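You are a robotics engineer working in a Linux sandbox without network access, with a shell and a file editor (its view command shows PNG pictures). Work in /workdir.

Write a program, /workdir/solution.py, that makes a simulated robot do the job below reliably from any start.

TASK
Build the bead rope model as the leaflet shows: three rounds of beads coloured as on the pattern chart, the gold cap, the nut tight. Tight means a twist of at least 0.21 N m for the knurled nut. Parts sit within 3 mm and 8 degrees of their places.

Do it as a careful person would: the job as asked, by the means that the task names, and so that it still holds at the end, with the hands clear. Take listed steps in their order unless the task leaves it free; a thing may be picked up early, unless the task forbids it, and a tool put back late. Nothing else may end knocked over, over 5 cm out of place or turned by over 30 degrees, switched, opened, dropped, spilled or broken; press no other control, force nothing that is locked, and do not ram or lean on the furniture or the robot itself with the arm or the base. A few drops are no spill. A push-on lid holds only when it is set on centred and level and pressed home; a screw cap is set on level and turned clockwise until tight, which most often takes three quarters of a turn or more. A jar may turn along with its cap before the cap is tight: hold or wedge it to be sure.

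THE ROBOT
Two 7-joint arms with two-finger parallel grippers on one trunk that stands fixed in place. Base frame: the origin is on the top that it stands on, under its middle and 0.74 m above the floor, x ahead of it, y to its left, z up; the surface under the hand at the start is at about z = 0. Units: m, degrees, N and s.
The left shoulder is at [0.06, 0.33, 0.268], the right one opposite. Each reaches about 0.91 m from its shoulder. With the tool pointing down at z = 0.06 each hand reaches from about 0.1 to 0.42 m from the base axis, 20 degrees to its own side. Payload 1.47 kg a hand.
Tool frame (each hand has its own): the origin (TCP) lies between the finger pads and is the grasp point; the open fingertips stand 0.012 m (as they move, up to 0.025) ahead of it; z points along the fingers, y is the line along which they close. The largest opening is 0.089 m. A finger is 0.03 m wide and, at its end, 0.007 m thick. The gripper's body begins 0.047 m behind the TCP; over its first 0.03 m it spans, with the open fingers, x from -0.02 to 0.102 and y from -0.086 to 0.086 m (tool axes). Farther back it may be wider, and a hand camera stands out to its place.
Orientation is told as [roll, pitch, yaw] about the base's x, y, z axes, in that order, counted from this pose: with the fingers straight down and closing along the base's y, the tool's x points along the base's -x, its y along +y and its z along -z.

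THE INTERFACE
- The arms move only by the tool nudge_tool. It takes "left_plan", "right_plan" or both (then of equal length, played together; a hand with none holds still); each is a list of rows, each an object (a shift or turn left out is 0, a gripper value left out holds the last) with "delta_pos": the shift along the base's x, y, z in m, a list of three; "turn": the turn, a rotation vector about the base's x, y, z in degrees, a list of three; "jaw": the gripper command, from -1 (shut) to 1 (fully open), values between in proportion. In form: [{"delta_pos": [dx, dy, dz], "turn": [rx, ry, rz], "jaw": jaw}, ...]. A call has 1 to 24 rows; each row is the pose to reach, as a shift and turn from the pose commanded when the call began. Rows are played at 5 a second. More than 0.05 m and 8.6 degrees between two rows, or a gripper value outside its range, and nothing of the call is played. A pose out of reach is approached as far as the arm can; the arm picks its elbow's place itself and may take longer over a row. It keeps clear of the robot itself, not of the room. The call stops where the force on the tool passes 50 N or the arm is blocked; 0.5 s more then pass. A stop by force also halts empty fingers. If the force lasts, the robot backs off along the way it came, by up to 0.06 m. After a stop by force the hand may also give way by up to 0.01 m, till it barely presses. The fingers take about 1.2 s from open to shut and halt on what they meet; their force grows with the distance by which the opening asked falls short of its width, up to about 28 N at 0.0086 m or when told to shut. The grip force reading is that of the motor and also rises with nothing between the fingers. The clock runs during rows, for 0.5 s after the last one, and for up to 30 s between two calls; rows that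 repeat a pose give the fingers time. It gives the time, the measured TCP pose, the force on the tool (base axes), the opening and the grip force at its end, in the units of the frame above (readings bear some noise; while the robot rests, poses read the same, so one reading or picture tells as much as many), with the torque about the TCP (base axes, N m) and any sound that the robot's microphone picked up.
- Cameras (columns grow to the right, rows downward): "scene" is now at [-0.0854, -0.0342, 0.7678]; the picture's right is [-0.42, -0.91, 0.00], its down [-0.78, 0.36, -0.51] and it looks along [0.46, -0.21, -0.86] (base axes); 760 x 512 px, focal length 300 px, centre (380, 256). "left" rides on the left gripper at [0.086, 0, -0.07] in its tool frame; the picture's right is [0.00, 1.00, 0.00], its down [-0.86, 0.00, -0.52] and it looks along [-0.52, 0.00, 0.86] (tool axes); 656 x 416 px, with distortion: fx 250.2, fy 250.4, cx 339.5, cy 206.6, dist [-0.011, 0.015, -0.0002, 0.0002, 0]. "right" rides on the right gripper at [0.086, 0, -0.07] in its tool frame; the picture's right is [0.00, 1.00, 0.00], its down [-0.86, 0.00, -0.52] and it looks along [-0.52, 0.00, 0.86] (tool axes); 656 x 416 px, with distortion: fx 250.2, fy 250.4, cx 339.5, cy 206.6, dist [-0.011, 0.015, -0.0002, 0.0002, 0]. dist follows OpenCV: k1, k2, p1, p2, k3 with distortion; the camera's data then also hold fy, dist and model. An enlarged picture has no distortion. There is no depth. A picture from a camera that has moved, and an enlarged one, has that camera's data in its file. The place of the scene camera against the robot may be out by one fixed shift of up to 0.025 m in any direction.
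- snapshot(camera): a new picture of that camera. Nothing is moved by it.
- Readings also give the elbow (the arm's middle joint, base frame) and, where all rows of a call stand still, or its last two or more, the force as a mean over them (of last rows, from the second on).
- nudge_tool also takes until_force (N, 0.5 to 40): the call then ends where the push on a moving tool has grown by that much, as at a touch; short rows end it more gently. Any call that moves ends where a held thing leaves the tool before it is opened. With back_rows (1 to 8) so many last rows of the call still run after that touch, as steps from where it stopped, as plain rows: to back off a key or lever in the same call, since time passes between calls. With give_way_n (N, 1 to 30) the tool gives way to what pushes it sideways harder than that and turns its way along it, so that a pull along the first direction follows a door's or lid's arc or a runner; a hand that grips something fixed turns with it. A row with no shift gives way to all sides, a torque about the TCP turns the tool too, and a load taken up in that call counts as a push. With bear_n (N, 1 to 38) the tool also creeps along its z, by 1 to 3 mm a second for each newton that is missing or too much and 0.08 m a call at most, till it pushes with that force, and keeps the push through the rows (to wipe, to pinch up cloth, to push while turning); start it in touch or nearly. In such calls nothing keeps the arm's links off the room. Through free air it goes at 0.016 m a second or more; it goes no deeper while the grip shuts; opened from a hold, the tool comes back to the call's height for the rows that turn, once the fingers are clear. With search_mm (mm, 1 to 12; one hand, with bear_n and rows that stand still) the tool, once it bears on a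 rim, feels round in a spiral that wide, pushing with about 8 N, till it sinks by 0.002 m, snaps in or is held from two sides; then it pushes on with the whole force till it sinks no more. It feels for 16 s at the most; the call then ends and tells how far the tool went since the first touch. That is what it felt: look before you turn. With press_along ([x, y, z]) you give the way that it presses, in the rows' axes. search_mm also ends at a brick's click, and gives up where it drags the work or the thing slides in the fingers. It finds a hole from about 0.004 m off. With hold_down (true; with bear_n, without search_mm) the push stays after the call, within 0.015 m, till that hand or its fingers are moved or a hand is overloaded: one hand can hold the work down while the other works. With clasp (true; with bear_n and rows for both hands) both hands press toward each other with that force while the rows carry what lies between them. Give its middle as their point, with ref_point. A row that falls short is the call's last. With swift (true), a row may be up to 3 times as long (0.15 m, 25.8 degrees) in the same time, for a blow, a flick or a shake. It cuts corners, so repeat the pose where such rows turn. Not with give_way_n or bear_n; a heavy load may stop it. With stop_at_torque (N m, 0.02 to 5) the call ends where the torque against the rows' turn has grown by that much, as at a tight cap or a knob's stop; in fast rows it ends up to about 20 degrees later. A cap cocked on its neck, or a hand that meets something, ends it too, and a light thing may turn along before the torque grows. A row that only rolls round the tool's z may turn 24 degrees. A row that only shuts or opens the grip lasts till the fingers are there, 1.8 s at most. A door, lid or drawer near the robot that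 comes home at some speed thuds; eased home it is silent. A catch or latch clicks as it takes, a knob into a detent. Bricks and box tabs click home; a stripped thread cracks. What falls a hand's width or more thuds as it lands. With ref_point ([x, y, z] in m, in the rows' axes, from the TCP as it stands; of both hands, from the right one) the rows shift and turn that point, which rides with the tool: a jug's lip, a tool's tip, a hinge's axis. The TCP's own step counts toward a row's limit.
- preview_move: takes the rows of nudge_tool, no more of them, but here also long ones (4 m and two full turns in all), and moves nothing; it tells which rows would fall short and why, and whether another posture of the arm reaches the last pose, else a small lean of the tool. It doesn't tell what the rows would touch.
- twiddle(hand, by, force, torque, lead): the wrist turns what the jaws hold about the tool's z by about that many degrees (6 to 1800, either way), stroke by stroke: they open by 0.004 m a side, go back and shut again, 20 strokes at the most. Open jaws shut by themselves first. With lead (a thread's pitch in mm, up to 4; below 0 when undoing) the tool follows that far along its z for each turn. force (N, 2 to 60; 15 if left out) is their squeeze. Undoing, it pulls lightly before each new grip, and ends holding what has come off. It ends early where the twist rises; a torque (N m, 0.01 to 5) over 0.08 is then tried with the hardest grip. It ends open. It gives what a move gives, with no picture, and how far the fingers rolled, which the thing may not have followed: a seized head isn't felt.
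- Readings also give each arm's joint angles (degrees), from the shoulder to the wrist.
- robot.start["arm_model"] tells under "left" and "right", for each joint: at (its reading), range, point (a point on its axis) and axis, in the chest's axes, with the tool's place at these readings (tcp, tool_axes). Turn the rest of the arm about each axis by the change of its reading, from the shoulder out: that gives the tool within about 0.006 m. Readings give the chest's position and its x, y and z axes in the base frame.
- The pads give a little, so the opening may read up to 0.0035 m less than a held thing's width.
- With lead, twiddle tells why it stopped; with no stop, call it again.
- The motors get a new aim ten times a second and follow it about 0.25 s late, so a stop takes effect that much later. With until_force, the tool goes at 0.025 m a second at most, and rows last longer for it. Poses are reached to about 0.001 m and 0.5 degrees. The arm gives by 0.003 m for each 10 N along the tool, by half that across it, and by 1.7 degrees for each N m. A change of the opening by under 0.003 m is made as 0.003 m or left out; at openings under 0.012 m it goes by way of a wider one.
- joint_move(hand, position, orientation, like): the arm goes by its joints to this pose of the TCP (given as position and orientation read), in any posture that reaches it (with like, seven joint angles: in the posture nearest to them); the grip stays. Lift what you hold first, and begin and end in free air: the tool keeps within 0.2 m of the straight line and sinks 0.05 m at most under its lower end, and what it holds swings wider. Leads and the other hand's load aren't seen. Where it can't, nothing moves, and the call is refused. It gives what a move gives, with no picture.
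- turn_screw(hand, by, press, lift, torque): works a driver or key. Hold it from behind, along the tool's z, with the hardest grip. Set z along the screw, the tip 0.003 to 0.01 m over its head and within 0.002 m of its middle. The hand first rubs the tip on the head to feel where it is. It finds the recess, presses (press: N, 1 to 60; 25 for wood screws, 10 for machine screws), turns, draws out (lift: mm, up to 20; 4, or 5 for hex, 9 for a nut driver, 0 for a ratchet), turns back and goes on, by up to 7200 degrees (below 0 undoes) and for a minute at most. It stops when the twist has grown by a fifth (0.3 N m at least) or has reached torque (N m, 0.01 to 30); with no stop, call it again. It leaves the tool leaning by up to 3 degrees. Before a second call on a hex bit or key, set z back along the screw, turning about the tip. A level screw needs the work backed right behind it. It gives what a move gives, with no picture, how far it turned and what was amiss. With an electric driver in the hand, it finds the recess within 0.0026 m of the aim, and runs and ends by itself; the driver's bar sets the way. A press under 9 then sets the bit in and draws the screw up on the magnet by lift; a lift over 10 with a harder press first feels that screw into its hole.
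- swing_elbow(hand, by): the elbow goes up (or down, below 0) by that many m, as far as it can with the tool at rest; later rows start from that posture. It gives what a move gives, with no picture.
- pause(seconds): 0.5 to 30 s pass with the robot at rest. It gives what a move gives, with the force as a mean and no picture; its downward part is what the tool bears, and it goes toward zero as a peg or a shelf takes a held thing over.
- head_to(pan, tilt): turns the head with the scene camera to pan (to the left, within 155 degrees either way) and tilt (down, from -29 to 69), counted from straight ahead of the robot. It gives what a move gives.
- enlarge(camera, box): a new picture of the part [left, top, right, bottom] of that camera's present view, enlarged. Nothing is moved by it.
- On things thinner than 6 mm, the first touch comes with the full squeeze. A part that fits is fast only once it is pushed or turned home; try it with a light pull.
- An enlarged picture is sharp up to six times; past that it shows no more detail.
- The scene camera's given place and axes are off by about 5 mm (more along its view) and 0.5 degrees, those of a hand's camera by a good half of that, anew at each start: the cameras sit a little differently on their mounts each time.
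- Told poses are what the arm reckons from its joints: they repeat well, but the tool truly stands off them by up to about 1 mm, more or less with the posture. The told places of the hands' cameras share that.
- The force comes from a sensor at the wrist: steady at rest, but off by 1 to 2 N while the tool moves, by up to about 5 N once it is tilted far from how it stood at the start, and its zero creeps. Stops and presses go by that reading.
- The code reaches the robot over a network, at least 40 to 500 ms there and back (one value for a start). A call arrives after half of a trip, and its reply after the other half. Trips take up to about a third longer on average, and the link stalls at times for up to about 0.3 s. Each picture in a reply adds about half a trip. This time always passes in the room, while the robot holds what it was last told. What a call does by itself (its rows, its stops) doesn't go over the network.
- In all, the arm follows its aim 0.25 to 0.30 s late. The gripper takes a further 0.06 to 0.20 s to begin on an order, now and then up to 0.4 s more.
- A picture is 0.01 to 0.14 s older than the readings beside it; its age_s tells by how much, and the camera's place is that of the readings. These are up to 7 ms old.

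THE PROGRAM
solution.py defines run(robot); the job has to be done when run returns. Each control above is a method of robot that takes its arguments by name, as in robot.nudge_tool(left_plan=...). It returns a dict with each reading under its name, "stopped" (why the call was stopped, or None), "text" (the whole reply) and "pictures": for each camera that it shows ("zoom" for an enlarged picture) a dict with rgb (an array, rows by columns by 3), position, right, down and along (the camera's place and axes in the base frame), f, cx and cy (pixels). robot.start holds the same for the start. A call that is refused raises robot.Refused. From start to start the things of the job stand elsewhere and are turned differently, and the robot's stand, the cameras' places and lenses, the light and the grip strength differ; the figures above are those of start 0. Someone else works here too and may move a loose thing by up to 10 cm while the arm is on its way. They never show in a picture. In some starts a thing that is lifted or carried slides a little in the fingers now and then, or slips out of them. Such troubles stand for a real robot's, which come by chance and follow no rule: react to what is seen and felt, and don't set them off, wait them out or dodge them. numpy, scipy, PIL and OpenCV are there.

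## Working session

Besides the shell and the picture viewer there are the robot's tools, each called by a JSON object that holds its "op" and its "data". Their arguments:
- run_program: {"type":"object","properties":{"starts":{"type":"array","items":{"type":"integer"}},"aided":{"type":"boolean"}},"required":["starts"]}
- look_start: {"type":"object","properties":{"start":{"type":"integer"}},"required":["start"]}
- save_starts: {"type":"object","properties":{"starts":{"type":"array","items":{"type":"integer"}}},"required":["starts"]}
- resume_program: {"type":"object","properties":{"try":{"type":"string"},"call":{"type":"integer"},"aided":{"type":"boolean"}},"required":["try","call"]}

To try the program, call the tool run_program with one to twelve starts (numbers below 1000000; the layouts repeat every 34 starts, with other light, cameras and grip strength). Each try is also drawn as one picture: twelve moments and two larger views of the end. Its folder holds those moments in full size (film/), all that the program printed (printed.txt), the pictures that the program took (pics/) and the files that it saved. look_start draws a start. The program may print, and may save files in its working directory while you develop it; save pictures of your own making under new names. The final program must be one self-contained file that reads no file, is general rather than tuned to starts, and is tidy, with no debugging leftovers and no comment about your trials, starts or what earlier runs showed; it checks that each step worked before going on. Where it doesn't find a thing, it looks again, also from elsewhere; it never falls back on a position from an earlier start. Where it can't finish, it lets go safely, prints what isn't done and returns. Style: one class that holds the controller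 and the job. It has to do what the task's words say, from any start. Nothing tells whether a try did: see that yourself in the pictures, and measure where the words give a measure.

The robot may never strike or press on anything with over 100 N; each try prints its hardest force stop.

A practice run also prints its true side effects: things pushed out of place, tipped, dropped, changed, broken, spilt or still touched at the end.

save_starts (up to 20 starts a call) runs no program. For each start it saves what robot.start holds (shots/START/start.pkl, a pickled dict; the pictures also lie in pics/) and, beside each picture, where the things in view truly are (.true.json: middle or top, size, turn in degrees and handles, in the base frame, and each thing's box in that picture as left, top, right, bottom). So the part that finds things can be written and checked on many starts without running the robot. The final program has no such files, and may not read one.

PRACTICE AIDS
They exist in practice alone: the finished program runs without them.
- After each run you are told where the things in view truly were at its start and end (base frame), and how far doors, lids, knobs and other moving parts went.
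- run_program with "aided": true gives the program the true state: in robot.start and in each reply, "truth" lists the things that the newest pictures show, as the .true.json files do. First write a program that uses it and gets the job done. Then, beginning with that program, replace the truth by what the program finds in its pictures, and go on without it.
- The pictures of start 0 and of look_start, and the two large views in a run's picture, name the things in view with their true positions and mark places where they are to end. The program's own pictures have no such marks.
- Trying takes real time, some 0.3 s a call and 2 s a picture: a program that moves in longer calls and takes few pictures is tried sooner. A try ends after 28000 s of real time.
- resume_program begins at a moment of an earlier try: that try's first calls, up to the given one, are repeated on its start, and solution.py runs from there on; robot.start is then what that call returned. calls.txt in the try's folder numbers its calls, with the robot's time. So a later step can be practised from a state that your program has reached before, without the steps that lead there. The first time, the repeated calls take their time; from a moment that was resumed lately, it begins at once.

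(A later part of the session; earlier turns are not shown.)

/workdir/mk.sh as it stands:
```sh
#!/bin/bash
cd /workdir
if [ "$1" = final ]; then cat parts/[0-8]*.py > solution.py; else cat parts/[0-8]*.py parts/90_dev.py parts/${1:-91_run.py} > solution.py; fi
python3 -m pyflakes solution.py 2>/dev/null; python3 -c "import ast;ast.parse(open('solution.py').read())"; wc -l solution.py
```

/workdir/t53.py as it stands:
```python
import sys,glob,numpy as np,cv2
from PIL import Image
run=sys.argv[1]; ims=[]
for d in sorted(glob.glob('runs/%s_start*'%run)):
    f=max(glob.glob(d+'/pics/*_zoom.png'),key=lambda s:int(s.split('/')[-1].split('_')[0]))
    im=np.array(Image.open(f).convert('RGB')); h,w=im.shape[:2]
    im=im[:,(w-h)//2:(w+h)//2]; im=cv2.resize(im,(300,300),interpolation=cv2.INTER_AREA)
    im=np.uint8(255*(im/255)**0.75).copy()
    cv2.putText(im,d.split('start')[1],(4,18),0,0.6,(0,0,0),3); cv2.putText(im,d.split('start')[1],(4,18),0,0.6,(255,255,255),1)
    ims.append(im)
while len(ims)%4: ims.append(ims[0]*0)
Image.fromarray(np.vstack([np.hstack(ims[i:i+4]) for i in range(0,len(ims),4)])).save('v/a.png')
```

```bash
cd /workdir && cp -r parts parts_054 && ./mk.sh final && python3 chk.py | cut -c1-200; diff final_042.py solution.py; cp solution.py final_054.py; md5sum solution.py; ls runs | grep -c start300
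```

```text
1645 solution.py
unused def __init__
max len 130 []
[(1609, '                print(f"Trying again: {trouble}")'), (1637, '            print("Not done: " + ", ".join(missing))'), (1639, '            print(f"The bead rope model is built and its nut is ti
1398c1398
<     def lower(self, pin, yaw, height, force):
---
>     def lower(self, pin, yaw, height):
1400c1400
<         self.go(self.held_pose(self.held, self.pin_foot(pin) + height * UP, yaw), step=0.003, until_force=force)
---
>         self.go(self.held_pose(self.held, self.pin_foot(pin) + height * UP, yaw), step=0.003, until_force=4)
1402a1403,1412
>     def lower_on_rod(self, yaw, seat, limit):
>         """Lowers the held part toward its seat; tells whether it is on the rod with its foot under the limit.
> 
>         Where it is stopped higher up, the hand feels round for the part's hole.
>         """
>         if self.lower(None, yaw, seat - 0.004) > limit and not self.has_lost():
>             self.order("nudge_tool", right_plan=[{}] * 2, bear_n=6, search_mm=3)
>         foot = self.held_foot()
>         return foot[2] < limit and np.linalg.norm(foot[:2] - self.stand[:2]) < 2 * ROD_RADIUS
> 
1442c1452
<         entered = self.lower(pin, yaw, goal, 4) < PIN_TOP - 0.004
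---
>         entered = self.lower(pin, yaw, goal) < PIN_TOP - 0.004
1456c1466
<         if self.lower(None, yaw, CAP_SEAT - 0.004, 4) < CAP_SEAT + 0.004 or self.has_lost():
---
>         if self.lower_on_rod(yaw, CAP_SEAT, CAP_SEAT + 0.004) or self.has_lost():
1488c1498
<         if self.lower(None, yaw, NUT_SEAT - 0.003, 4) < ROD_TOP - 0.0015 and not self.has_lost():
---
>         if self.lower_on_rod(yaw, NUT_SEAT, ROD_TOP - 0.0015) and not self.has_lost():
240e159698ad9db0f33d11f34e80c8fb  solution.py
0
```

{"op": "run_program", "data": {"starts": [30022,30023,30024,30025,30026,30027,30028,30029,30030,30031,30032,30033]}}

```text
start 30022: the program ran to its end; ended at 1317 s after 830 calls; force stops 0; side effects: none; picture: runs/054_start30022/film.png
truly, at the start (base frame, m): pin stand middle [0.485, -0.253, 0.068], turned 133.0 degrees; pink model bead middle [0.567, -0.359, 0.011], turned 110.0 degrees; yellow model bead middle [0.594, -0.566, 0.011], turned -127.0 degrees; teal model bead middle [0.651, -0.453, 0.011], turned 54.0 degrees; pink model bead middle [0.403, -0.163, 0.011], turned 133.0 degrees; yellow model bead middle [0.206, -0.226, 0.011], turned 107.0 degrees; teal model bead middle [0.816, -0.461, 0.011], turned -133.0 degrees; teal model bead middle [0.592, -0.204, 0.011], turned -47.0 degrees; pink model bead middle [0.538, -0.506, 0.011], turned 1.0 degrees; teal model bead middle [0.363, -0.439, 0.011], turned -64.0 degrees; pink model bead middle [0.27, -0.355, 0.011], turned -63.0 degrees; yellow model bead middle [0.386, -0.548, 0.011], turned 101.0 degrees; yellow model bead middle [0.7, -0.295, 0.011], turned 128.0 degrees; teal model bead middle [0.287, -0.248, 0.011], turned 174.0 degrees; pink model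 bead middle [0.65, -0.386, 0.011], turned -137.0 degrees; yellow model bead middle [0.119, 0.075, 0.011], turned -29.0 degrees
truly, at the end (base frame, m): pin stand middle [0.485, -0.253, 0.068], turned 133.0 degrees; pink model bead middle [0.507, -0.276, 0.037], turned 140.0 degrees; yellow model bead middle [0.495, -0.222, 0.059], turned -79.0 degrees; teal model bead middle [0.453, -0.26, 0.081], turned 81.0 degrees; pink model bead middle [0.462, -0.228, 0.037], turned 127.0 degrees; yellow model bead middle [0.508, -0.276, 0.081], turned 17.0 degrees; teal model bead middle [0.516, -0.245, 0.081], turned -135.0 degrees; teal model bead middle [0.476, -0.284, 0.037], turned -38.0 degrees; pink model bead middle [0.453, -0.26, 0.059], turned 31.0 degrees; yellow model bead middle [0.462, -0.227, 0.081], turned -157.0 degrees; teal model bead middle [0.462, -0.229, 0.059], turned -17.0 degrees; pink model bead middle [0.494, -0.221, 0.081], turned -39.0 degrees; yellow model bead middle [0.516, -0.245, 0.037], turned 167.0 degrees; yellow model bead middle [0.452, -0.26, 0.037], turned 126.0 degrees; teal model bead middle [0.507, -0.277, 0.059], turned 178.0 degrees; pink model bead middle [0.516, -0.245, 0.059], turned -95.0 degrees
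The bead rope model is built and its nut is tight: it bore 0.41 N m.

start 30023: the program ran to its end; ended at 1473 s after 804 calls; force stops 0; side effects: none; picture: runs/054_start30023/film.png
truly, at the start (base frame, m): pin stand middle [0.428, -0.128, 0.068], turned -47.0 degrees; pink model bead middle [0.346, -0.518, 0.011], turned 155.0 degrees; yellow model bead middle [0.61, -0.285, 0.011], turned -57.0 degrees; teal model bead middle [0.515, -0.369, 0.011], turned -50.0 degrees; pink model bead middle [0.131, -0.204, 0.011], turned -134.0 degrees; yellow model bead middle [0.297, 0.055, 0.011], turned 169.0 degrees; teal model bead middle [0.552, -0.335, 0.011], turned 162.0 degrees; teal model bead middle [0.342, -0.226, 0.011], turned -140.0 degrees; pink model bead middle [0.67, -0.486, 0.011], turned 1.0 degrees; yellow model bead middle [0.262, -0.348, 0.011], turned 21.0 degrees; teal model bead middle [0.277, -0.251, 0.011], turned -119.0 degrees; pink model bead middle [0.46, -0.317, 0.011], turned 5.0 degrees; yellow model bead middle [0.37, -0.461, 0.011], turned -176.0 degrees; yellow model bead middle [0.507, -0.524, 0.011], turned 31.0 degrees; teal model bead middle [0.382, 0.02, 0.011], turned -167.0 degrees; pink model bead middle [0.539, -0.166, 0.011], turned 167.0 degrees
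truly, at the end (base frame, m): pin stand middle [0.428, -0.128, 0.068], turned -47.0 degrees; pink model bead middle [0.395, -0.135, 0.059], turned -149.0 degrees; yellow model bead middle [0.46, -0.121, 0.037], turned -6.0 degrees; teal model bead middle [0.395, -0.136, 0.081], turned -27.0 degrees; yellow model bead middle [0.396, -0.135, 0.037], turned 144.0 degrees; teal model bead middle [0.406, -0.104, 0.059], turned -148.0 degrees; teal model bead middle [0.419, -0.16, 0.037], turned -129.0 degrees; pink model bead middle [0.437, -0.096, 0.081], turned 44.0 degrees; yellow model bead middle [0.405, -0.104, 0.081], turned 158.0 degrees; pink model bead middle [0.406, -0.104, 0.037], turned 49.0 degrees; yellow model bead middle [0.437, -0.096, 0.059], turned -111.0 degrees; yellow model bead middle [0.45, -0.151, 0.081], turned 109.0 degrees; teal model bead middle [0.437, -0.096, 0.037], turned -158.0 degrees; pink model bead middle [0.45, -0.151, 0.037], turned -155.0 degrees; teal model bead middle [0.459, -0.121, 0.081], turned -149.0 degrees; pink model bead middle [0.459, -0.12, 0.059], turned 49.0 degrees
The bead rope model is built and its nut is tight: it bore 0.60 N m.

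start 30024: the program ran to its end; ended at 1075 s after 775 calls; force stops 0; side effects: none; picture: runs/054_start30024/film.png
truly, at the start (base frame, m): pin stand middle [0.474, -0.219, 0.068], turned -45.0 degrees; pink model bead middle [0.488, -0.517, 0.011], turned -121.0 degrees; yellow model bead middle [0.388, -0.323, 0.011], turned -57.0 degrees; teal model bead middle [0.419, -0.438, 0.011], turned -37.0 degrees; pink model bead middle [0.393, -0.015, 0.011], turned -81.0 degrees; yellow model bead middle [0.281, -0.3, 0.011], turned 170.0 degrees; teal model bead middle [0.544, -0.319, 0.011], turned -128.0 degrees; teal model bead middle [0.546, -0.531, 0.011], turned 61.0 degrees; pink model bead middle [0.594, -0.176, 0.011], turned -72.0 degrees; yellow model bead middle [0.203, -0.046, 0.011], turned 107.0 degrees; teal model bead middle [0.312, -0.158, 0.011], turned 137.0 degrees; pink model bead middle [0.434, -0.061, 0.011], turned 76.0 degrees; yellow model bead middle [0.584, -0.352, 0.011], turned 162.0 degrees; yellow model bead middle [0.633, -0.28, 0.011], turned 97.0 degrees; teal model bead middle [0.566, -0.266, 0.011], turned 140.0 degrees; pink model bead middle [0.552, -0.444, 0.011], turned -151.0 degrees
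truly, at the end (base frame, m): pin stand middle [0.474, -0.219, 0.068], turned -45.0 degrees; pink model bead middle [0.482, -0.188, 0.081], turned -65.0 degrees; yellow model bead middle [0.442, -0.228, 0.037], turned -34.0 degrees; teal model bead middle [0.45, -0.195, 0.059], turned 8.0 degrees; pink model bead middle [0.442, -0.227, 0.059], turned -121.0 degrees; yellow model bead middle [0.465, -0.25, 0.059], turned -173.0 degrees; teal model bead middle [0.466, -0.25, 0.037], turned -86.0 degrees; teal model bead middle [0.505, -0.211, 0.081], turned 74.0 degrees; pink model bead middle [0.497, -0.242, 0.037], turned -25.0 degrees; yellow model bead middle [0.451, -0.196, 0.081], turned 76.0 degrees; teal model bead middle [0.483, -0.187, 0.037], turned 131.0 degrees; pink model bead middle [0.45, -0.195, 0.037], turned 65.0 degrees; yellow model bead middle [0.505, -0.21, 0.037], turned -175.0 degrees; yellow model bead middle [0.482, -0.188, 0.059], turned 117.0 degrees; teal model bead middle [0.497, -0.242, 0.059], turned 157.0 degrees; pink model bead middle [0.507, -0.211, 0.059], turned -112.0 degrees
Trying again: a part slipped out of the fingers
The bead rope model is built and its nut is tight: it bore 0.50 N m.

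start 30025: the program ran to its end; ended at 1389 s after 905 calls; force stops 0; side effects: none; picture: runs/054_start30025/film.png
truly, at the start (base frame, m): pin stand middle [0.391, -0.193, 0.068], turned -130.0 degrees; pink model bead middle [0.536, -0.608, 0.011], turned 179.0 degrees; yellow model bead middle [0.344, -0.311, 0.011], turned -127.0 degrees; teal model bead middle [0.467, -0.464, 0.011], turned -17.0 degrees; pink model bead middle [0.214, -0.154, 0.011], turned 135.0 degrees; yellow model bead middle [0.168, -0.223, 0.011], turned 157.0 degrees; teal model bead middle [0.497, -0.293, 0.011], turned -131.0 degrees; teal model bead middle [0.384, -0.572, 0.011], turned 64.0 degrees; pink model bead middle [0.647, -0.491, 0.011], turned -167.0 degrees; yellow model bead middle [0.435, -0.321, 0.011], turned -172.0 degrees; teal model bead middle [0.193, -0.339, 0.011], turned 119.0 degrees; pink model bead middle [0.271, -0.098, 0.011], turned 20.0 degrees; yellow model bead middle [0.477, -0.382, 0.011], turned -143.0 degrees; yellow model bead middle [0.396, -0.432, 0.011], turned 160.0 degrees; teal model bead middle [0.206, 0.024, 0.011], turned -131.0 degrees; pink model bead middle [0.555, -0.453, 0.011], turned 66.0 degrees
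truly, at the end (base frame, m): pin stand middle [0.391, -0.193, 0.068], turned -131.0 degrees; pink model bead middle [0.412, -0.168, 0.081], turned -147.0 degrees; yellow model bead middle [0.359, -0.188, 0.037], turned -82.0 degrees; teal model bead middle [0.38, -0.162, 0.059], turned 37.0 degrees; pink model bead middle [0.369, -0.219, 0.081], turned -66.0 degrees; yellow model bead middle [0.379, -0.162, 0.081], turned 1.0 degrees; teal model bead middle [0.413, -0.167, 0.037], turned -98.0 degrees; teal model bead middle [0.358, -0.187, 0.081], turned 151.0 degrees; pink model bead middle [0.423, -0.199, 0.059], turned -91.0 degrees; yellow model bead middle [0.424, -0.2, 0.037], turned -123.0 degrees; pink model bead middle [0.379, -0.162, 0.037], turned 7.0 degrees; yellow model bead middle [0.413, -0.169, 0.059], turned -102.0 degrees; yellow model bead middle [0.37, -0.218, 0.059], turned -152.0 degrees; pink model bead middle [0.359, -0.186, 0.059], turned 119.0 degrees; teal model bead middle [0.369, -0.218, 0.037], turned 106.0 degrees; pink model bead middle [0.402, -0.224, 0.037], turned -67.0 degrees
Trying again: a part slipped out of the fingers
The bead rope model is built and its nut is tight: it bore 0.40 N m.

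start 30026: the program ran to its end; ended at 1134 s after 826 calls; force stops 0; side effects: none; picture: runs/054_start30026/film.png
truly, at the start (base frame, m): pin stand middle [0.476, -0.298, 0.068], turned -140.0 degrees; pink model bead middle [0.593, -0.512, 0.011], turned 163.0 degrees; yellow model bead middle [0.392, -0.378, 0.011], turned -152.0 degrees; teal model bead middle [0.652, -0.396, 0.011], turned 48.0 degrees; pink model bead middle [0.025, -0.195, 0.011], turned 1.0 degrees; yellow model bead middle [0.314, -0.405, 0.011], turned -88.0 degrees; teal model bead middle [0.316, -0.482, 0.011], turned 66.0 degrees; teal model bead middle [0.503, -0.636, 0.011], turned -103.0 degrees; pink model bead middle [0.297, -0.295, 0.011], turned -135.0 degrees; yellow model bead middle [0.215, 0.075, 0.011], turned -161.0 degrees; teal model bead middle [0.24, 0.021, 0.011], turned 74.0 degrees; pink model bead middle [0.079, 0.05, 0.011], turned 56.0 degrees; yellow model bead middle [0.553, -0.578, 0.011], turned 91.0 degrees; yellow model bead middle [0.616, -0.314, 0.011], turned -103.0 degrees; teal model bead middle [0.519, -0.463, 0.011], turned -160.0 degrees; pink model bead middle [0.595, -0.23, 0.011], turned -178.0 degrees
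truly, at the end (base frame, m): pin stand middle [0.476, -0.298, 0.068], turned -140.0 degrees; pink model bead middle [0.502, -0.277, 0.059], turned -177.0 degrees; yellow model bead middle [0.45, -0.319, 0.037], turned -121.0 degrees; teal model bead middle [0.482, -0.331, 0.037], turned 86.0 degrees; pink model bead middle [0.481, -0.33, 0.081], turned -60.0 degrees; yellow model bead middle [0.47, -0.266, 0.059], turned -42.0 degrees; teal model bead middle [0.507, -0.309, 0.059], turned 119.0 degrees; teal model bead middle [0.451, -0.319, 0.081], turned -46.0 degrees; pink model bead middle [0.451, -0.319, 0.059], turned -108.0 degrees; yellow model bead middle [0.445, -0.286, 0.081], turned 139.0 degrees; teal model bead middle [0.501, -0.276, 0.081], turned 21.0 degrees; pink model bead middle [0.469, -0.266, 0.081], turned -96.0 degrees; yellow model bead middle [0.507, -0.31, 0.081], turned 180.0 degrees; yellow model bead middle [0.501, -0.277, 0.037], turned -74.0 degrees; teal model bead middle [0.471, -0.265, 0.037], turned -122.0 degrees; pink model bead middle [0.506, -0.309, 0.037], turned -179.0 degrees
The bead rope model is built and its nut is tight: it bore 0.38 N m.

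start 30027: the program ran to its end; ended at 1050 s after 797 calls; force stops 0; side effects: none; picture: runs/054_start30027/film.png
truly, at the start (base frame, m): pin stand middle [0.488, -0.264, 0.068], turned -62.0 degrees; pink model bead middle [0.46, -0.496, 0.011], turned 138.0 degrees; yellow model bead middle [0.673, -0.536, 0.011], turned 163.0 degrees; teal model bead middle [0.655, -0.301, 0.011], turned -53.0 degrees; pink model bead middle [0.419, -0.127, 0.011], turned 28.0 degrees; yellow model bead middle [0.296, -0.218, 0.011], turned 141.0 degrees; teal model bead middle [0.55, -0.398, 0.011], turned 14.0 degrees; teal model bead middle [0.602, -0.482, 0.011], turned 51.0 degrees; pink model bead middle [0.385, -0.363, 0.011], turned 89.0 degrees; yellow model bead middle [0.148, 0.085, 0.011], turned 7.0 degrees; teal model bead middle [0.259, 0.096, 0.011], turned 135.0 degrees; pink model bead middle [0.309, -0.424, 0.011], turned -104.0 degrees; yellow model bead middle [0.522, -0.471, 0.011], turned -80.0 degrees; yellow model bead middle [0.608, -0.35, 0.011], turned 65.0 degrees; teal model bead middle [0.302, -0.297, 0.011], turned 55.0 degrees; pink model bead middle [0.338, -0.102, 0.011], turned -63.0 degrees
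truly, at the end (base frame, m): pin stand middle [0.488, -0.264, 0.068], turned -62.0 degrees; pink model bead middle [0.505, -0.235, 0.081], turned 172.0 degrees; yellow model bead middle [0.503, -0.292, 0.081], turned -84.0 degrees; teal model bead middle [0.471, -0.292, 0.037], turned -23.0 degrees; pink model bead middle [0.473, -0.235, 0.037], turned 26.0 degrees; yellow model bead middle [0.505, -0.237, 0.059], turned 142.0 degrees; teal model bead middle [0.505, -0.236, 0.037], turned 38.0 degrees; teal model bead middle [0.455, -0.262, 0.081], turned 75.0 degrees; pink model bead middle [0.503, -0.293, 0.037], turned 128.0 degrees; yellow model bead middle [0.472, -0.234, 0.081], turned -119.0 degrees; teal model bead middle [0.521, -0.265, 0.081], turned 64.0 degrees; pink model bead middle [0.521, -0.264, 0.059], turned -66.0 degrees; yellow model bead middle [0.521, -0.264, 0.037], turned -14.0 degrees; yellow model bead middle [0.455, -0.263, 0.037], turned 100.0 degrees; teal model bead middle [0.504, -0.292, 0.059], turned 77.0 degrees; pink model bead middle [0.455, -0.262, 0.059], turned -75.0 degrees
Trying again: a part slipped out of the fingers
Trying again: a part slipped out of the fingers
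The bead rope model is built and its nut is tight: it bore 0.43 N m.

start 30028: the program ran to its end; ended at 1159 s after 868 calls; force stops 0; side effects: none; picture: runs/054_start30028/film.png
truly, at the start (base frame, m): pin stand middle [0.457, -0.196, 0.068], turned 137.0 degrees; pink model bead middle [0.382, -0.462, 0.011], turned 142.0 degrees; yellow model bead middle [0.563, -0.28, 0.011], turned 28.0 degrees; teal model bead middle [0.52, -0.342, 0.011], turned -92.0 degrees; pink model bead middle [0.243, -0.051, 0.011], turned 49.0 degrees; yellow model bead middle [0.291, -0.102, 0.011], turned -86.0 degrees; teal model bead middle [0.733, -0.421, 0.011], turned 26.0 degrees; teal model bead middle [0.596, -0.449, 0.011], turned -137.0 degrees; pink model bead middle [0.638, -0.331, 0.011], turned 161.0 degrees; yellow model bead middle [0.325, -0.175, 0.011], turned -134.0 degrees; teal model bead middle [0.256, -0.145, 0.011], turned -122.0 degrees; pink model bead middle [0.105, -0.11, 0.011], turned -119.0 degrees; yellow model bead middle [0.422, -0.344, 0.011], turned 107.0 degrees; yellow model bead middle [0.516, -0.454, 0.011], turned -117.0 degrees; teal model bead middle [0.602, -0.241, 0.011], turned 166.0 degrees; pink model bead middle [0.691, -0.47, 0.011], turned 52.0 degrees
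truly, at the end (base frame, m): pin stand middle [0.456, -0.196, 0.068], turned 137.0 degrees; pink model bead middle [0.425, -0.205, 0.059], turned -162.0 degrees; yellow model bead middle [0.425, -0.206, 0.037], turned 43.0 degrees; teal model bead middle [0.464, -0.163, 0.037], turned -46.0 degrees; pink model bead middle [0.432, -0.174, 0.037], turned 26.0 degrees; teal model bead middle [0.488, -0.185, 0.081], turned 38.0 degrees; teal model bead middle [0.425, -0.205, 0.081], turned -128.0 degrees; pink model bead middle [0.449, -0.228, 0.081], turned -85.0 degrees; yellow model bead middle [0.487, -0.186, 0.037], turned -145.0 degrees; teal model bead middle [0.431, -0.173, 0.059], turned -156.0 degrees; pink model bead middle [0.489, -0.185, 0.059], turned -156.0 degrees; yellow model bead middle [0.464, -0.163, 0.059], turned 151.0 degrees; yellow model bead middle [0.48, -0.218, 0.081], turned -66.0 degrees; teal model bead middle [0.45, -0.227, 0.037], turned -157.0 degrees; pink model bead middle [0.463, -0.163, 0.081], turned 99.0 degrees; yellow model bead middle [0.432, -0.174, 0.081], turned -44.0 degrees
The bead rope model is built and its nut is tight: it bore 0.47 N m.

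start 30029: the program ran to its end; ended at 1288 s after 761 calls; force stops 0; side effects: none; picture: runs/054_start30029/film.png
truly, at the start (base frame, m): pin stand middle [0.459, -0.252, 0.068], turned -46.0 degrees; pink model bead middle [0.442, -0.48, 0.011], turned -101.0 degrees; yellow model bead middle [0.69, -0.467, 0.011], turned -159.0 degrees; teal model bead middle [0.557, -0.414, 0.011], turned 154.0 degrees; pink model bead middle [0.53, -0.174, 0.011], turned -41.0 degrees; yellow model bead middle [0.244, 0.093, 0.011], turned 116.0 degrees; teal model bead middle [0.651, -0.396, 0.011], turned -69.0 degrees; teal model bead middle [0.491, -0.403, 0.011], turned 73.0 degrees; pink model bead middle [0.592, -0.202, 0.011], turned 81.0 degrees; yellow model bead middle [0.273, 0.031, 0.011], turned 110.0 degrees; teal model bead middle [0.374, -0.189, 0.011], turned -60.0 degrees; pink model bead middle [0.222, -0.295, 0.011], turned 112.0 degrees; yellow model bead middle [0.287, -0.225, 0.011], turned 108.0 degrees; yellow model bead middle [0.53, -0.346, 0.011], turned -51.0 degrees; teal model bead middle [0.356, -0.354, 0.011], turned -127.0 degrees; pink model bead middle [0.579, -0.299, 0.011], turned 108.0 degrees
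truly, at the end (base frame, m): pin stand middle [0.459, -0.252, 0.068], turned -47.0 degrees; pink model bead middle [0.468, -0.221, 0.081], turned -78.0 degrees; yellow model bead middle [0.45, -0.284, 0.059], turned -118.0 degrees; teal model bead middle [0.482, -0.277, 0.059], turned -158.0 degrees; pink model bead middle [0.49, -0.244, 0.059], turned -55.0 degrees; yellow model bead middle [0.436, -0.229, 0.081], turned 63.0 degrees; teal model bead middle [0.491, -0.244, 0.081], turned -52.0 degrees; teal model bead middle [0.468, -0.22, 0.037], turned 90.0 degrees; pink model bead middle [0.437, -0.228, 0.037], turned 95.0 degrees; yellow model bead middle [0.482, -0.277, 0.081], turned 67.0 degrees; teal model bead middle [0.436, -0.229, 0.059], turned -72.0 degrees; pink model bead middle [0.449, -0.284, 0.081], turned 104.0 degrees; yellow model bead middle [0.491, -0.245, 0.037], turned 114.0 degrees; yellow model bead middle [0.427, -0.259, 0.037], turned -61.0 degrees; teal model bead middle [0.45, -0.284, 0.037], turned -90.0 degrees; pink model bead middle [0.482, -0.275, 0.037], turned 124.0 degrees
The bead rope model is built and its nut is tight: it bore 0.49 N m.

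start 30030: the program ran to its end; ended at 1092 s after 787 calls; force stops 0; side effects: none; picture: runs/054_start30030/film.png
truly, at the start (base frame, m): pin stand middle [0.522, -0.187, 0.068], turned -128.0 degrees; pink model bead middle [0.827, -0.347, 0.011], turned 50.0 degrees; yellow model bead middle [0.605, -0.596, 0.011], turned 117.0 degrees; teal model bead middle [0.712, -0.398, 0.011], turned -97.0 degrees; pink model bead middle [0.25, -0.326, 0.011], turned 47.0 degrees; yellow model bead middle [0.165, -0.02, 0.011], turned 31.0 degrees; teal model bead middle [0.677, -0.321, 0.011], turned 136.0 degrees; teal model bead middle [0.743, -0.348, 0.011], turned 136.0 degrees; pink model bead middle [0.348, -0.387, 0.011], turned -68.0 degrees; yellow model bead middle [0.192, -0.1, 0.011], turned -53.0 degrees; teal model bead middle [0.492, -0.384, 0.011], turned 18.0 degrees; pink model bead middle [0.418, -0.32, 0.011], turned -135.0 degrees; yellow model bead middle [0.678, -0.59, 0.011], turned 108.0 degrees; yellow model bead middle [0.676, -0.448, 0.011], turned 105.0 degrees; teal model bead middle [0.271, -0.17, 0.011], turned -120.0 degrees; pink model bead middle [0.414, -0.006, 0.011], turned 102.0 degrees
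truly, at the end (base frame, m): pin stand middle [0.522, -0.187, 0.068], turned -128.0 degrees; pink model bead middle [0.501, -0.212, 0.081], turned -140.0 degrees; yellow model bead middle [0.501, -0.213, 0.059], turned 163.0 degrees; teal model bead middle [0.554, -0.192, 0.081], turned -79.0 degrees; pink model bead middle [0.542, -0.161, 0.081], turned -81.0 degrees; yellow model bead middle [0.542, -0.16, 0.059], turned -24.0 degrees; teal model bead middle [0.534, -0.217, 0.059], turned 173.0 degrees; teal model bead middle [0.489, -0.183, 0.081], turned -157.0 degrees; pink model bead middle [0.555, -0.191, 0.059], turned -18.0 degrees; yellow model bead middle [0.554, -0.191, 0.037], turned -58.0 degrees; teal model bead middle [0.543, -0.161, 0.037], turned 63.0 degrees; pink model bead middle [0.51, -0.156, 0.037], turned -98.0 degrees; yellow model bead middle [0.509, -0.156, 0.081], turned 138.0 degrees; yellow model bead middle [0.49, -0.182, 0.037], turned 147.0 degrees; teal model bead middle [0.51, -0.156, 0.059], turned -137.0 degrees; pink model bead middle [0.489, -0.183, 0.059], turned 102.0 degrees
The bead rope model is built and its nut is tight: it bore 0.36 N m.

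start 30031: the program ran to its end; ended at 1083 s after 744 calls; force stops 0; side effects: none; picture: runs/054_start30031/film.png
truly, at the start (base frame, m): pin stand middle [0.474, -0.219, 0.068], turned -45.0 degrees; pink model bead middle [0.561, -0.328, 0.011], turned -49.0 degrees; yellow model bead middle [0.338, -0.259, 0.011], turned 21.0 degrees; teal model bead middle [0.541, -0.64, 0.011], turned -15.0 degrees; pink model bead middle [0.121, -0.112, 0.011], turned -1.0 degrees; yellow model bead middle [0.341, -0.391, 0.011], turned 11.0 degrees; teal model bead middle [0.629, -0.409, 0.011], turned -138.0 degrees; teal model bead middle [0.591, -0.182, 0.011], turned 132.0 degrees; pink model bead middle [0.492, -0.606, 0.011], turned -66.0 degrees; yellow model bead middle [0.213, -0.213, 0.011], turned 71.0 degrees; teal model bead middle [0.396, -0.311, 0.011], turned 5.0 degrees; pink model bead middle [0.328, -0.194, 0.011], turned 53.0 degrees; yellow model bead middle [0.738, -0.438, 0.011], turned -113.0 degrees; yellow model bead middle [0.526, -0.413, 0.011], turned -77.0 degrees; teal model bead middle [0.182, -0.093, 0.011], turned 83.0 degrees; pink model bead middle [0.516, -0.477, 0.011], turned -121.0 degrees
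truly, at the end (base frame, m): pin stand middle [0.474, -0.219, 0.068], turned -45.0 degrees; pink model bead middle [0.451, -0.195, 0.037], turned -33.0 degrees; yellow model bead middle [0.442, -0.227, 0.037], turned 6.0 degrees; teal model bead middle [0.505, -0.211, 0.081], turned -3.0 degrees; teal model bead middle [0.497, -0.242, 0.059], turned -101.0 degrees; teal model bead middle [0.465, -0.25, 0.037], turned 145.0 degrees; pink model bead middle [0.483, -0.188, 0.081], turned 12.0 degrees; yellow model bead middle [0.451, -0.197, 0.081], turned 160.0 degrees; teal model bead middle [0.483, -0.187, 0.037], turned 19.0 degrees; pink model bead middle [0.497, -0.242, 0.037], turned 79.0 degrees; yellow model bead middle [0.498, -0.243, 0.081], turned -51.0 degrees; yellow model bead middle [0.483, -0.188, 0.059], turned -33.0 degrees; teal model bead middle [0.443, -0.228, 0.081], turned 4.0 degrees; pink model bead middle [0.442, -0.227, 0.059], turned -75.0 degrees; yellow model bead middle [0.507, -0.211, 0.037], turned -93.0 degrees; teal model bead middle [0.451, -0.196, 0.059], turned 62.0 degrees
The bead rope model is built and its nut is tight: it bore 0.46 N m.

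start 30032: the program ran to its end; ended at 1101 s after 825 calls; force stops 0; side effects: none; picture: runs/054_start30032/film.png
truly, at the start (base frame, m): pin stand middle [0.388, -0.226, 0.068], turned -44.0 degrees; pink model bead middle [0.514, -0.651, 0.011], turned 92.0 degrees; yellow model bead middle [0.552, -0.225, 0.011], turned 70.0 degrees; teal model bead middle [0.772, -0.509, 0.011], turned 159.0 degrees; pink model bead middle [0.307, -0.008, 0.011], turned -21.0 degrees; yellow model bead middle [0.429, -0.077, 0.011], turned 117.0 degrees; teal model bead middle [0.429, -0.439, 0.011], turned -166.0 degrees; teal model bead middle [0.529, -0.477, 0.011], turned -124.0 degrees; pink model bead middle [0.453, -0.36, 0.011], turned 37.0 degrees; teal model bead middle [0.197, -0.059, 0.011], turned 82.0 degrees; pink model bead middle [0.3, -0.37, 0.011], turned -86.0 degrees; yellow model bead middle [0.541, -0.582, 0.011], turned -169.0 degrees; yellow model bead middle [0.287, -0.303, 0.011], turned -17.0 degrees; teal model bead middle [0.234, 0.038, 0.011], turned -85.0 degrees; pink model bead middle [0.373, -0.606, 0.011], turned -85.0 degrees; yellow model bead middle [0.133, -0.239, 0.011], turned 132.0 degrees
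truly, at the end (base frame, m): pin stand middle [0.388, -0.226, 0.068], turned -44.0 degrees; pink model bead middle [0.38, -0.259, 0.081], turned 148.0 degrees; yellow model bead middle [0.42, -0.217, 0.037], turned 126.0 degrees; teal model bead middle [0.356, -0.236, 0.081], turned 0.0 degrees; pink model bead middle [0.357, -0.235, 0.059], turned -62.0 degrees; yellow model bead middle [0.396, -0.194, 0.059], turned 15.0 degrees; teal model bead middle [0.395, -0.194, 0.037], turned -114.0 degrees; teal model bead middle [0.364, -0.204, 0.059], turned -70.0 degrees; pink model bead middle [0.411, -0.249, 0.037], turned 65.0 degrees; yellow model bead middle [0.364, -0.203, 0.081], turned -154.0 degrees; pink model bead middle [0.364, -0.204, 0.037], turned -56.0 degrees; yellow model bead middle [0.38, -0.259, 0.059], turned -104.0 degrees; yellow model bead middle [0.357, -0.235, 0.037], turned -6.0 degrees; teal model bead middle [0.411, -0.249, 0.059], turned -106.0 degrees; pink model bead middle [0.396, -0.195, 0.081], turned -17.0 degrees; yellow model bead middle [0.412, -0.249, 0.081], turned 121.0 degrees
The bead rope model is built and its nut is tight: it bore 0.39 N m.

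start 30033: the program ran to its end; ended at 1284 s after 802 calls; force stops 0; side effects: none; picture: runs/054_start30033/film.png
truly, at the start (base frame, m): pin stand middle [0.481, -0.252, 0.068], turned -135.0 degrees; pink model bead middle [0.263, -0.23, 0.011], turned 96.0 degrees; yellow model bead middle [0.414, -0.398, 0.011], turned -11.0 degrees; teal model bead middle [0.653, -0.498, 0.011], turned -52.0 degrees; pink model bead middle [0.321, -0.201, 0.011], turned -26.0 degrees; yellow model bead middle [0.216, -0.077, 0.011], turned 55.0 degrees; teal model bead middle [0.276, -0.444, 0.011], turned 23.0 degrees; teal model bead middle [0.227, -0.164, 0.011], turned -18.0 degrees; pink model bead middle [0.336, -0.416, 0.011], turned 81.0 degrees; yellow model bead middle [0.153, -0.046, 0.011], turned 173.0 degrees; teal model bead middle [0.155, -0.127, 0.011], turned -81.0 degrees; yellow model bead middle [0.614, -0.194, 0.011], turned -114.0 degrees; yellow model bead middle [0.361, -0.3, 0.011], turned -8.0 degrees; teal model bead middle [0.219, 0.019, 0.011], turned -81.0 degrees; pink model bead middle [0.492, -0.511, 0.011], turned 119.0 degrees; yellow model bead middle [0.117, -0.192, 0.011], turned -122.0 degrees
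truly, at the end (base frame, m): pin stand middle [0.481, -0.252, 0.068], turned -135.0 degrees; pink model bead middle [0.458, -0.275, 0.059], turned 101.0 degrees; yellow model bead middle [0.503, -0.229, 0.037], turned 8.0 degrees; teal model bead middle [0.45, -0.244, 0.059], turned -5.0 degrees; pink model bead middle [0.513, -0.26, 0.037], turned -48.0 degrees; yellow model bead middle [0.472, -0.22, 0.059], turned 31.0 degrees; teal model bead middle [0.513, -0.26, 0.059], turned 78.0 degrees; teal model bead middle [0.489, -0.283, 0.037], turned -48.0 degrees; pink model bead middle [0.45, -0.244, 0.037], turned 130.0 degrees; yellow model bead middle [0.513, -0.261, 0.081], turned 129.0 degrees; teal model bead middle [0.458, -0.276, 0.081], turned -114.0 degrees; pink model bead middle [0.49, -0.284, 0.081], turned -97.0 degrees; yellow model bead middle [0.489, -0.284, 0.059], turned -97.0 degrees; yellow model bead middle [0.458, -0.275, 0.037], turned 29.0 degrees; teal model bead middle [0.503, -0.229, 0.081], turned -148.0 degrees; pink model bead middle [0.504, -0.229, 0.059], turned 175.0 degrees
The bead rope model is built and its nut is tight: it bore 0.41 N m.
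```

```bash
cd /workdir && rm -f v/a.png; python3 t53.py 054
```

```text
(no output)
```

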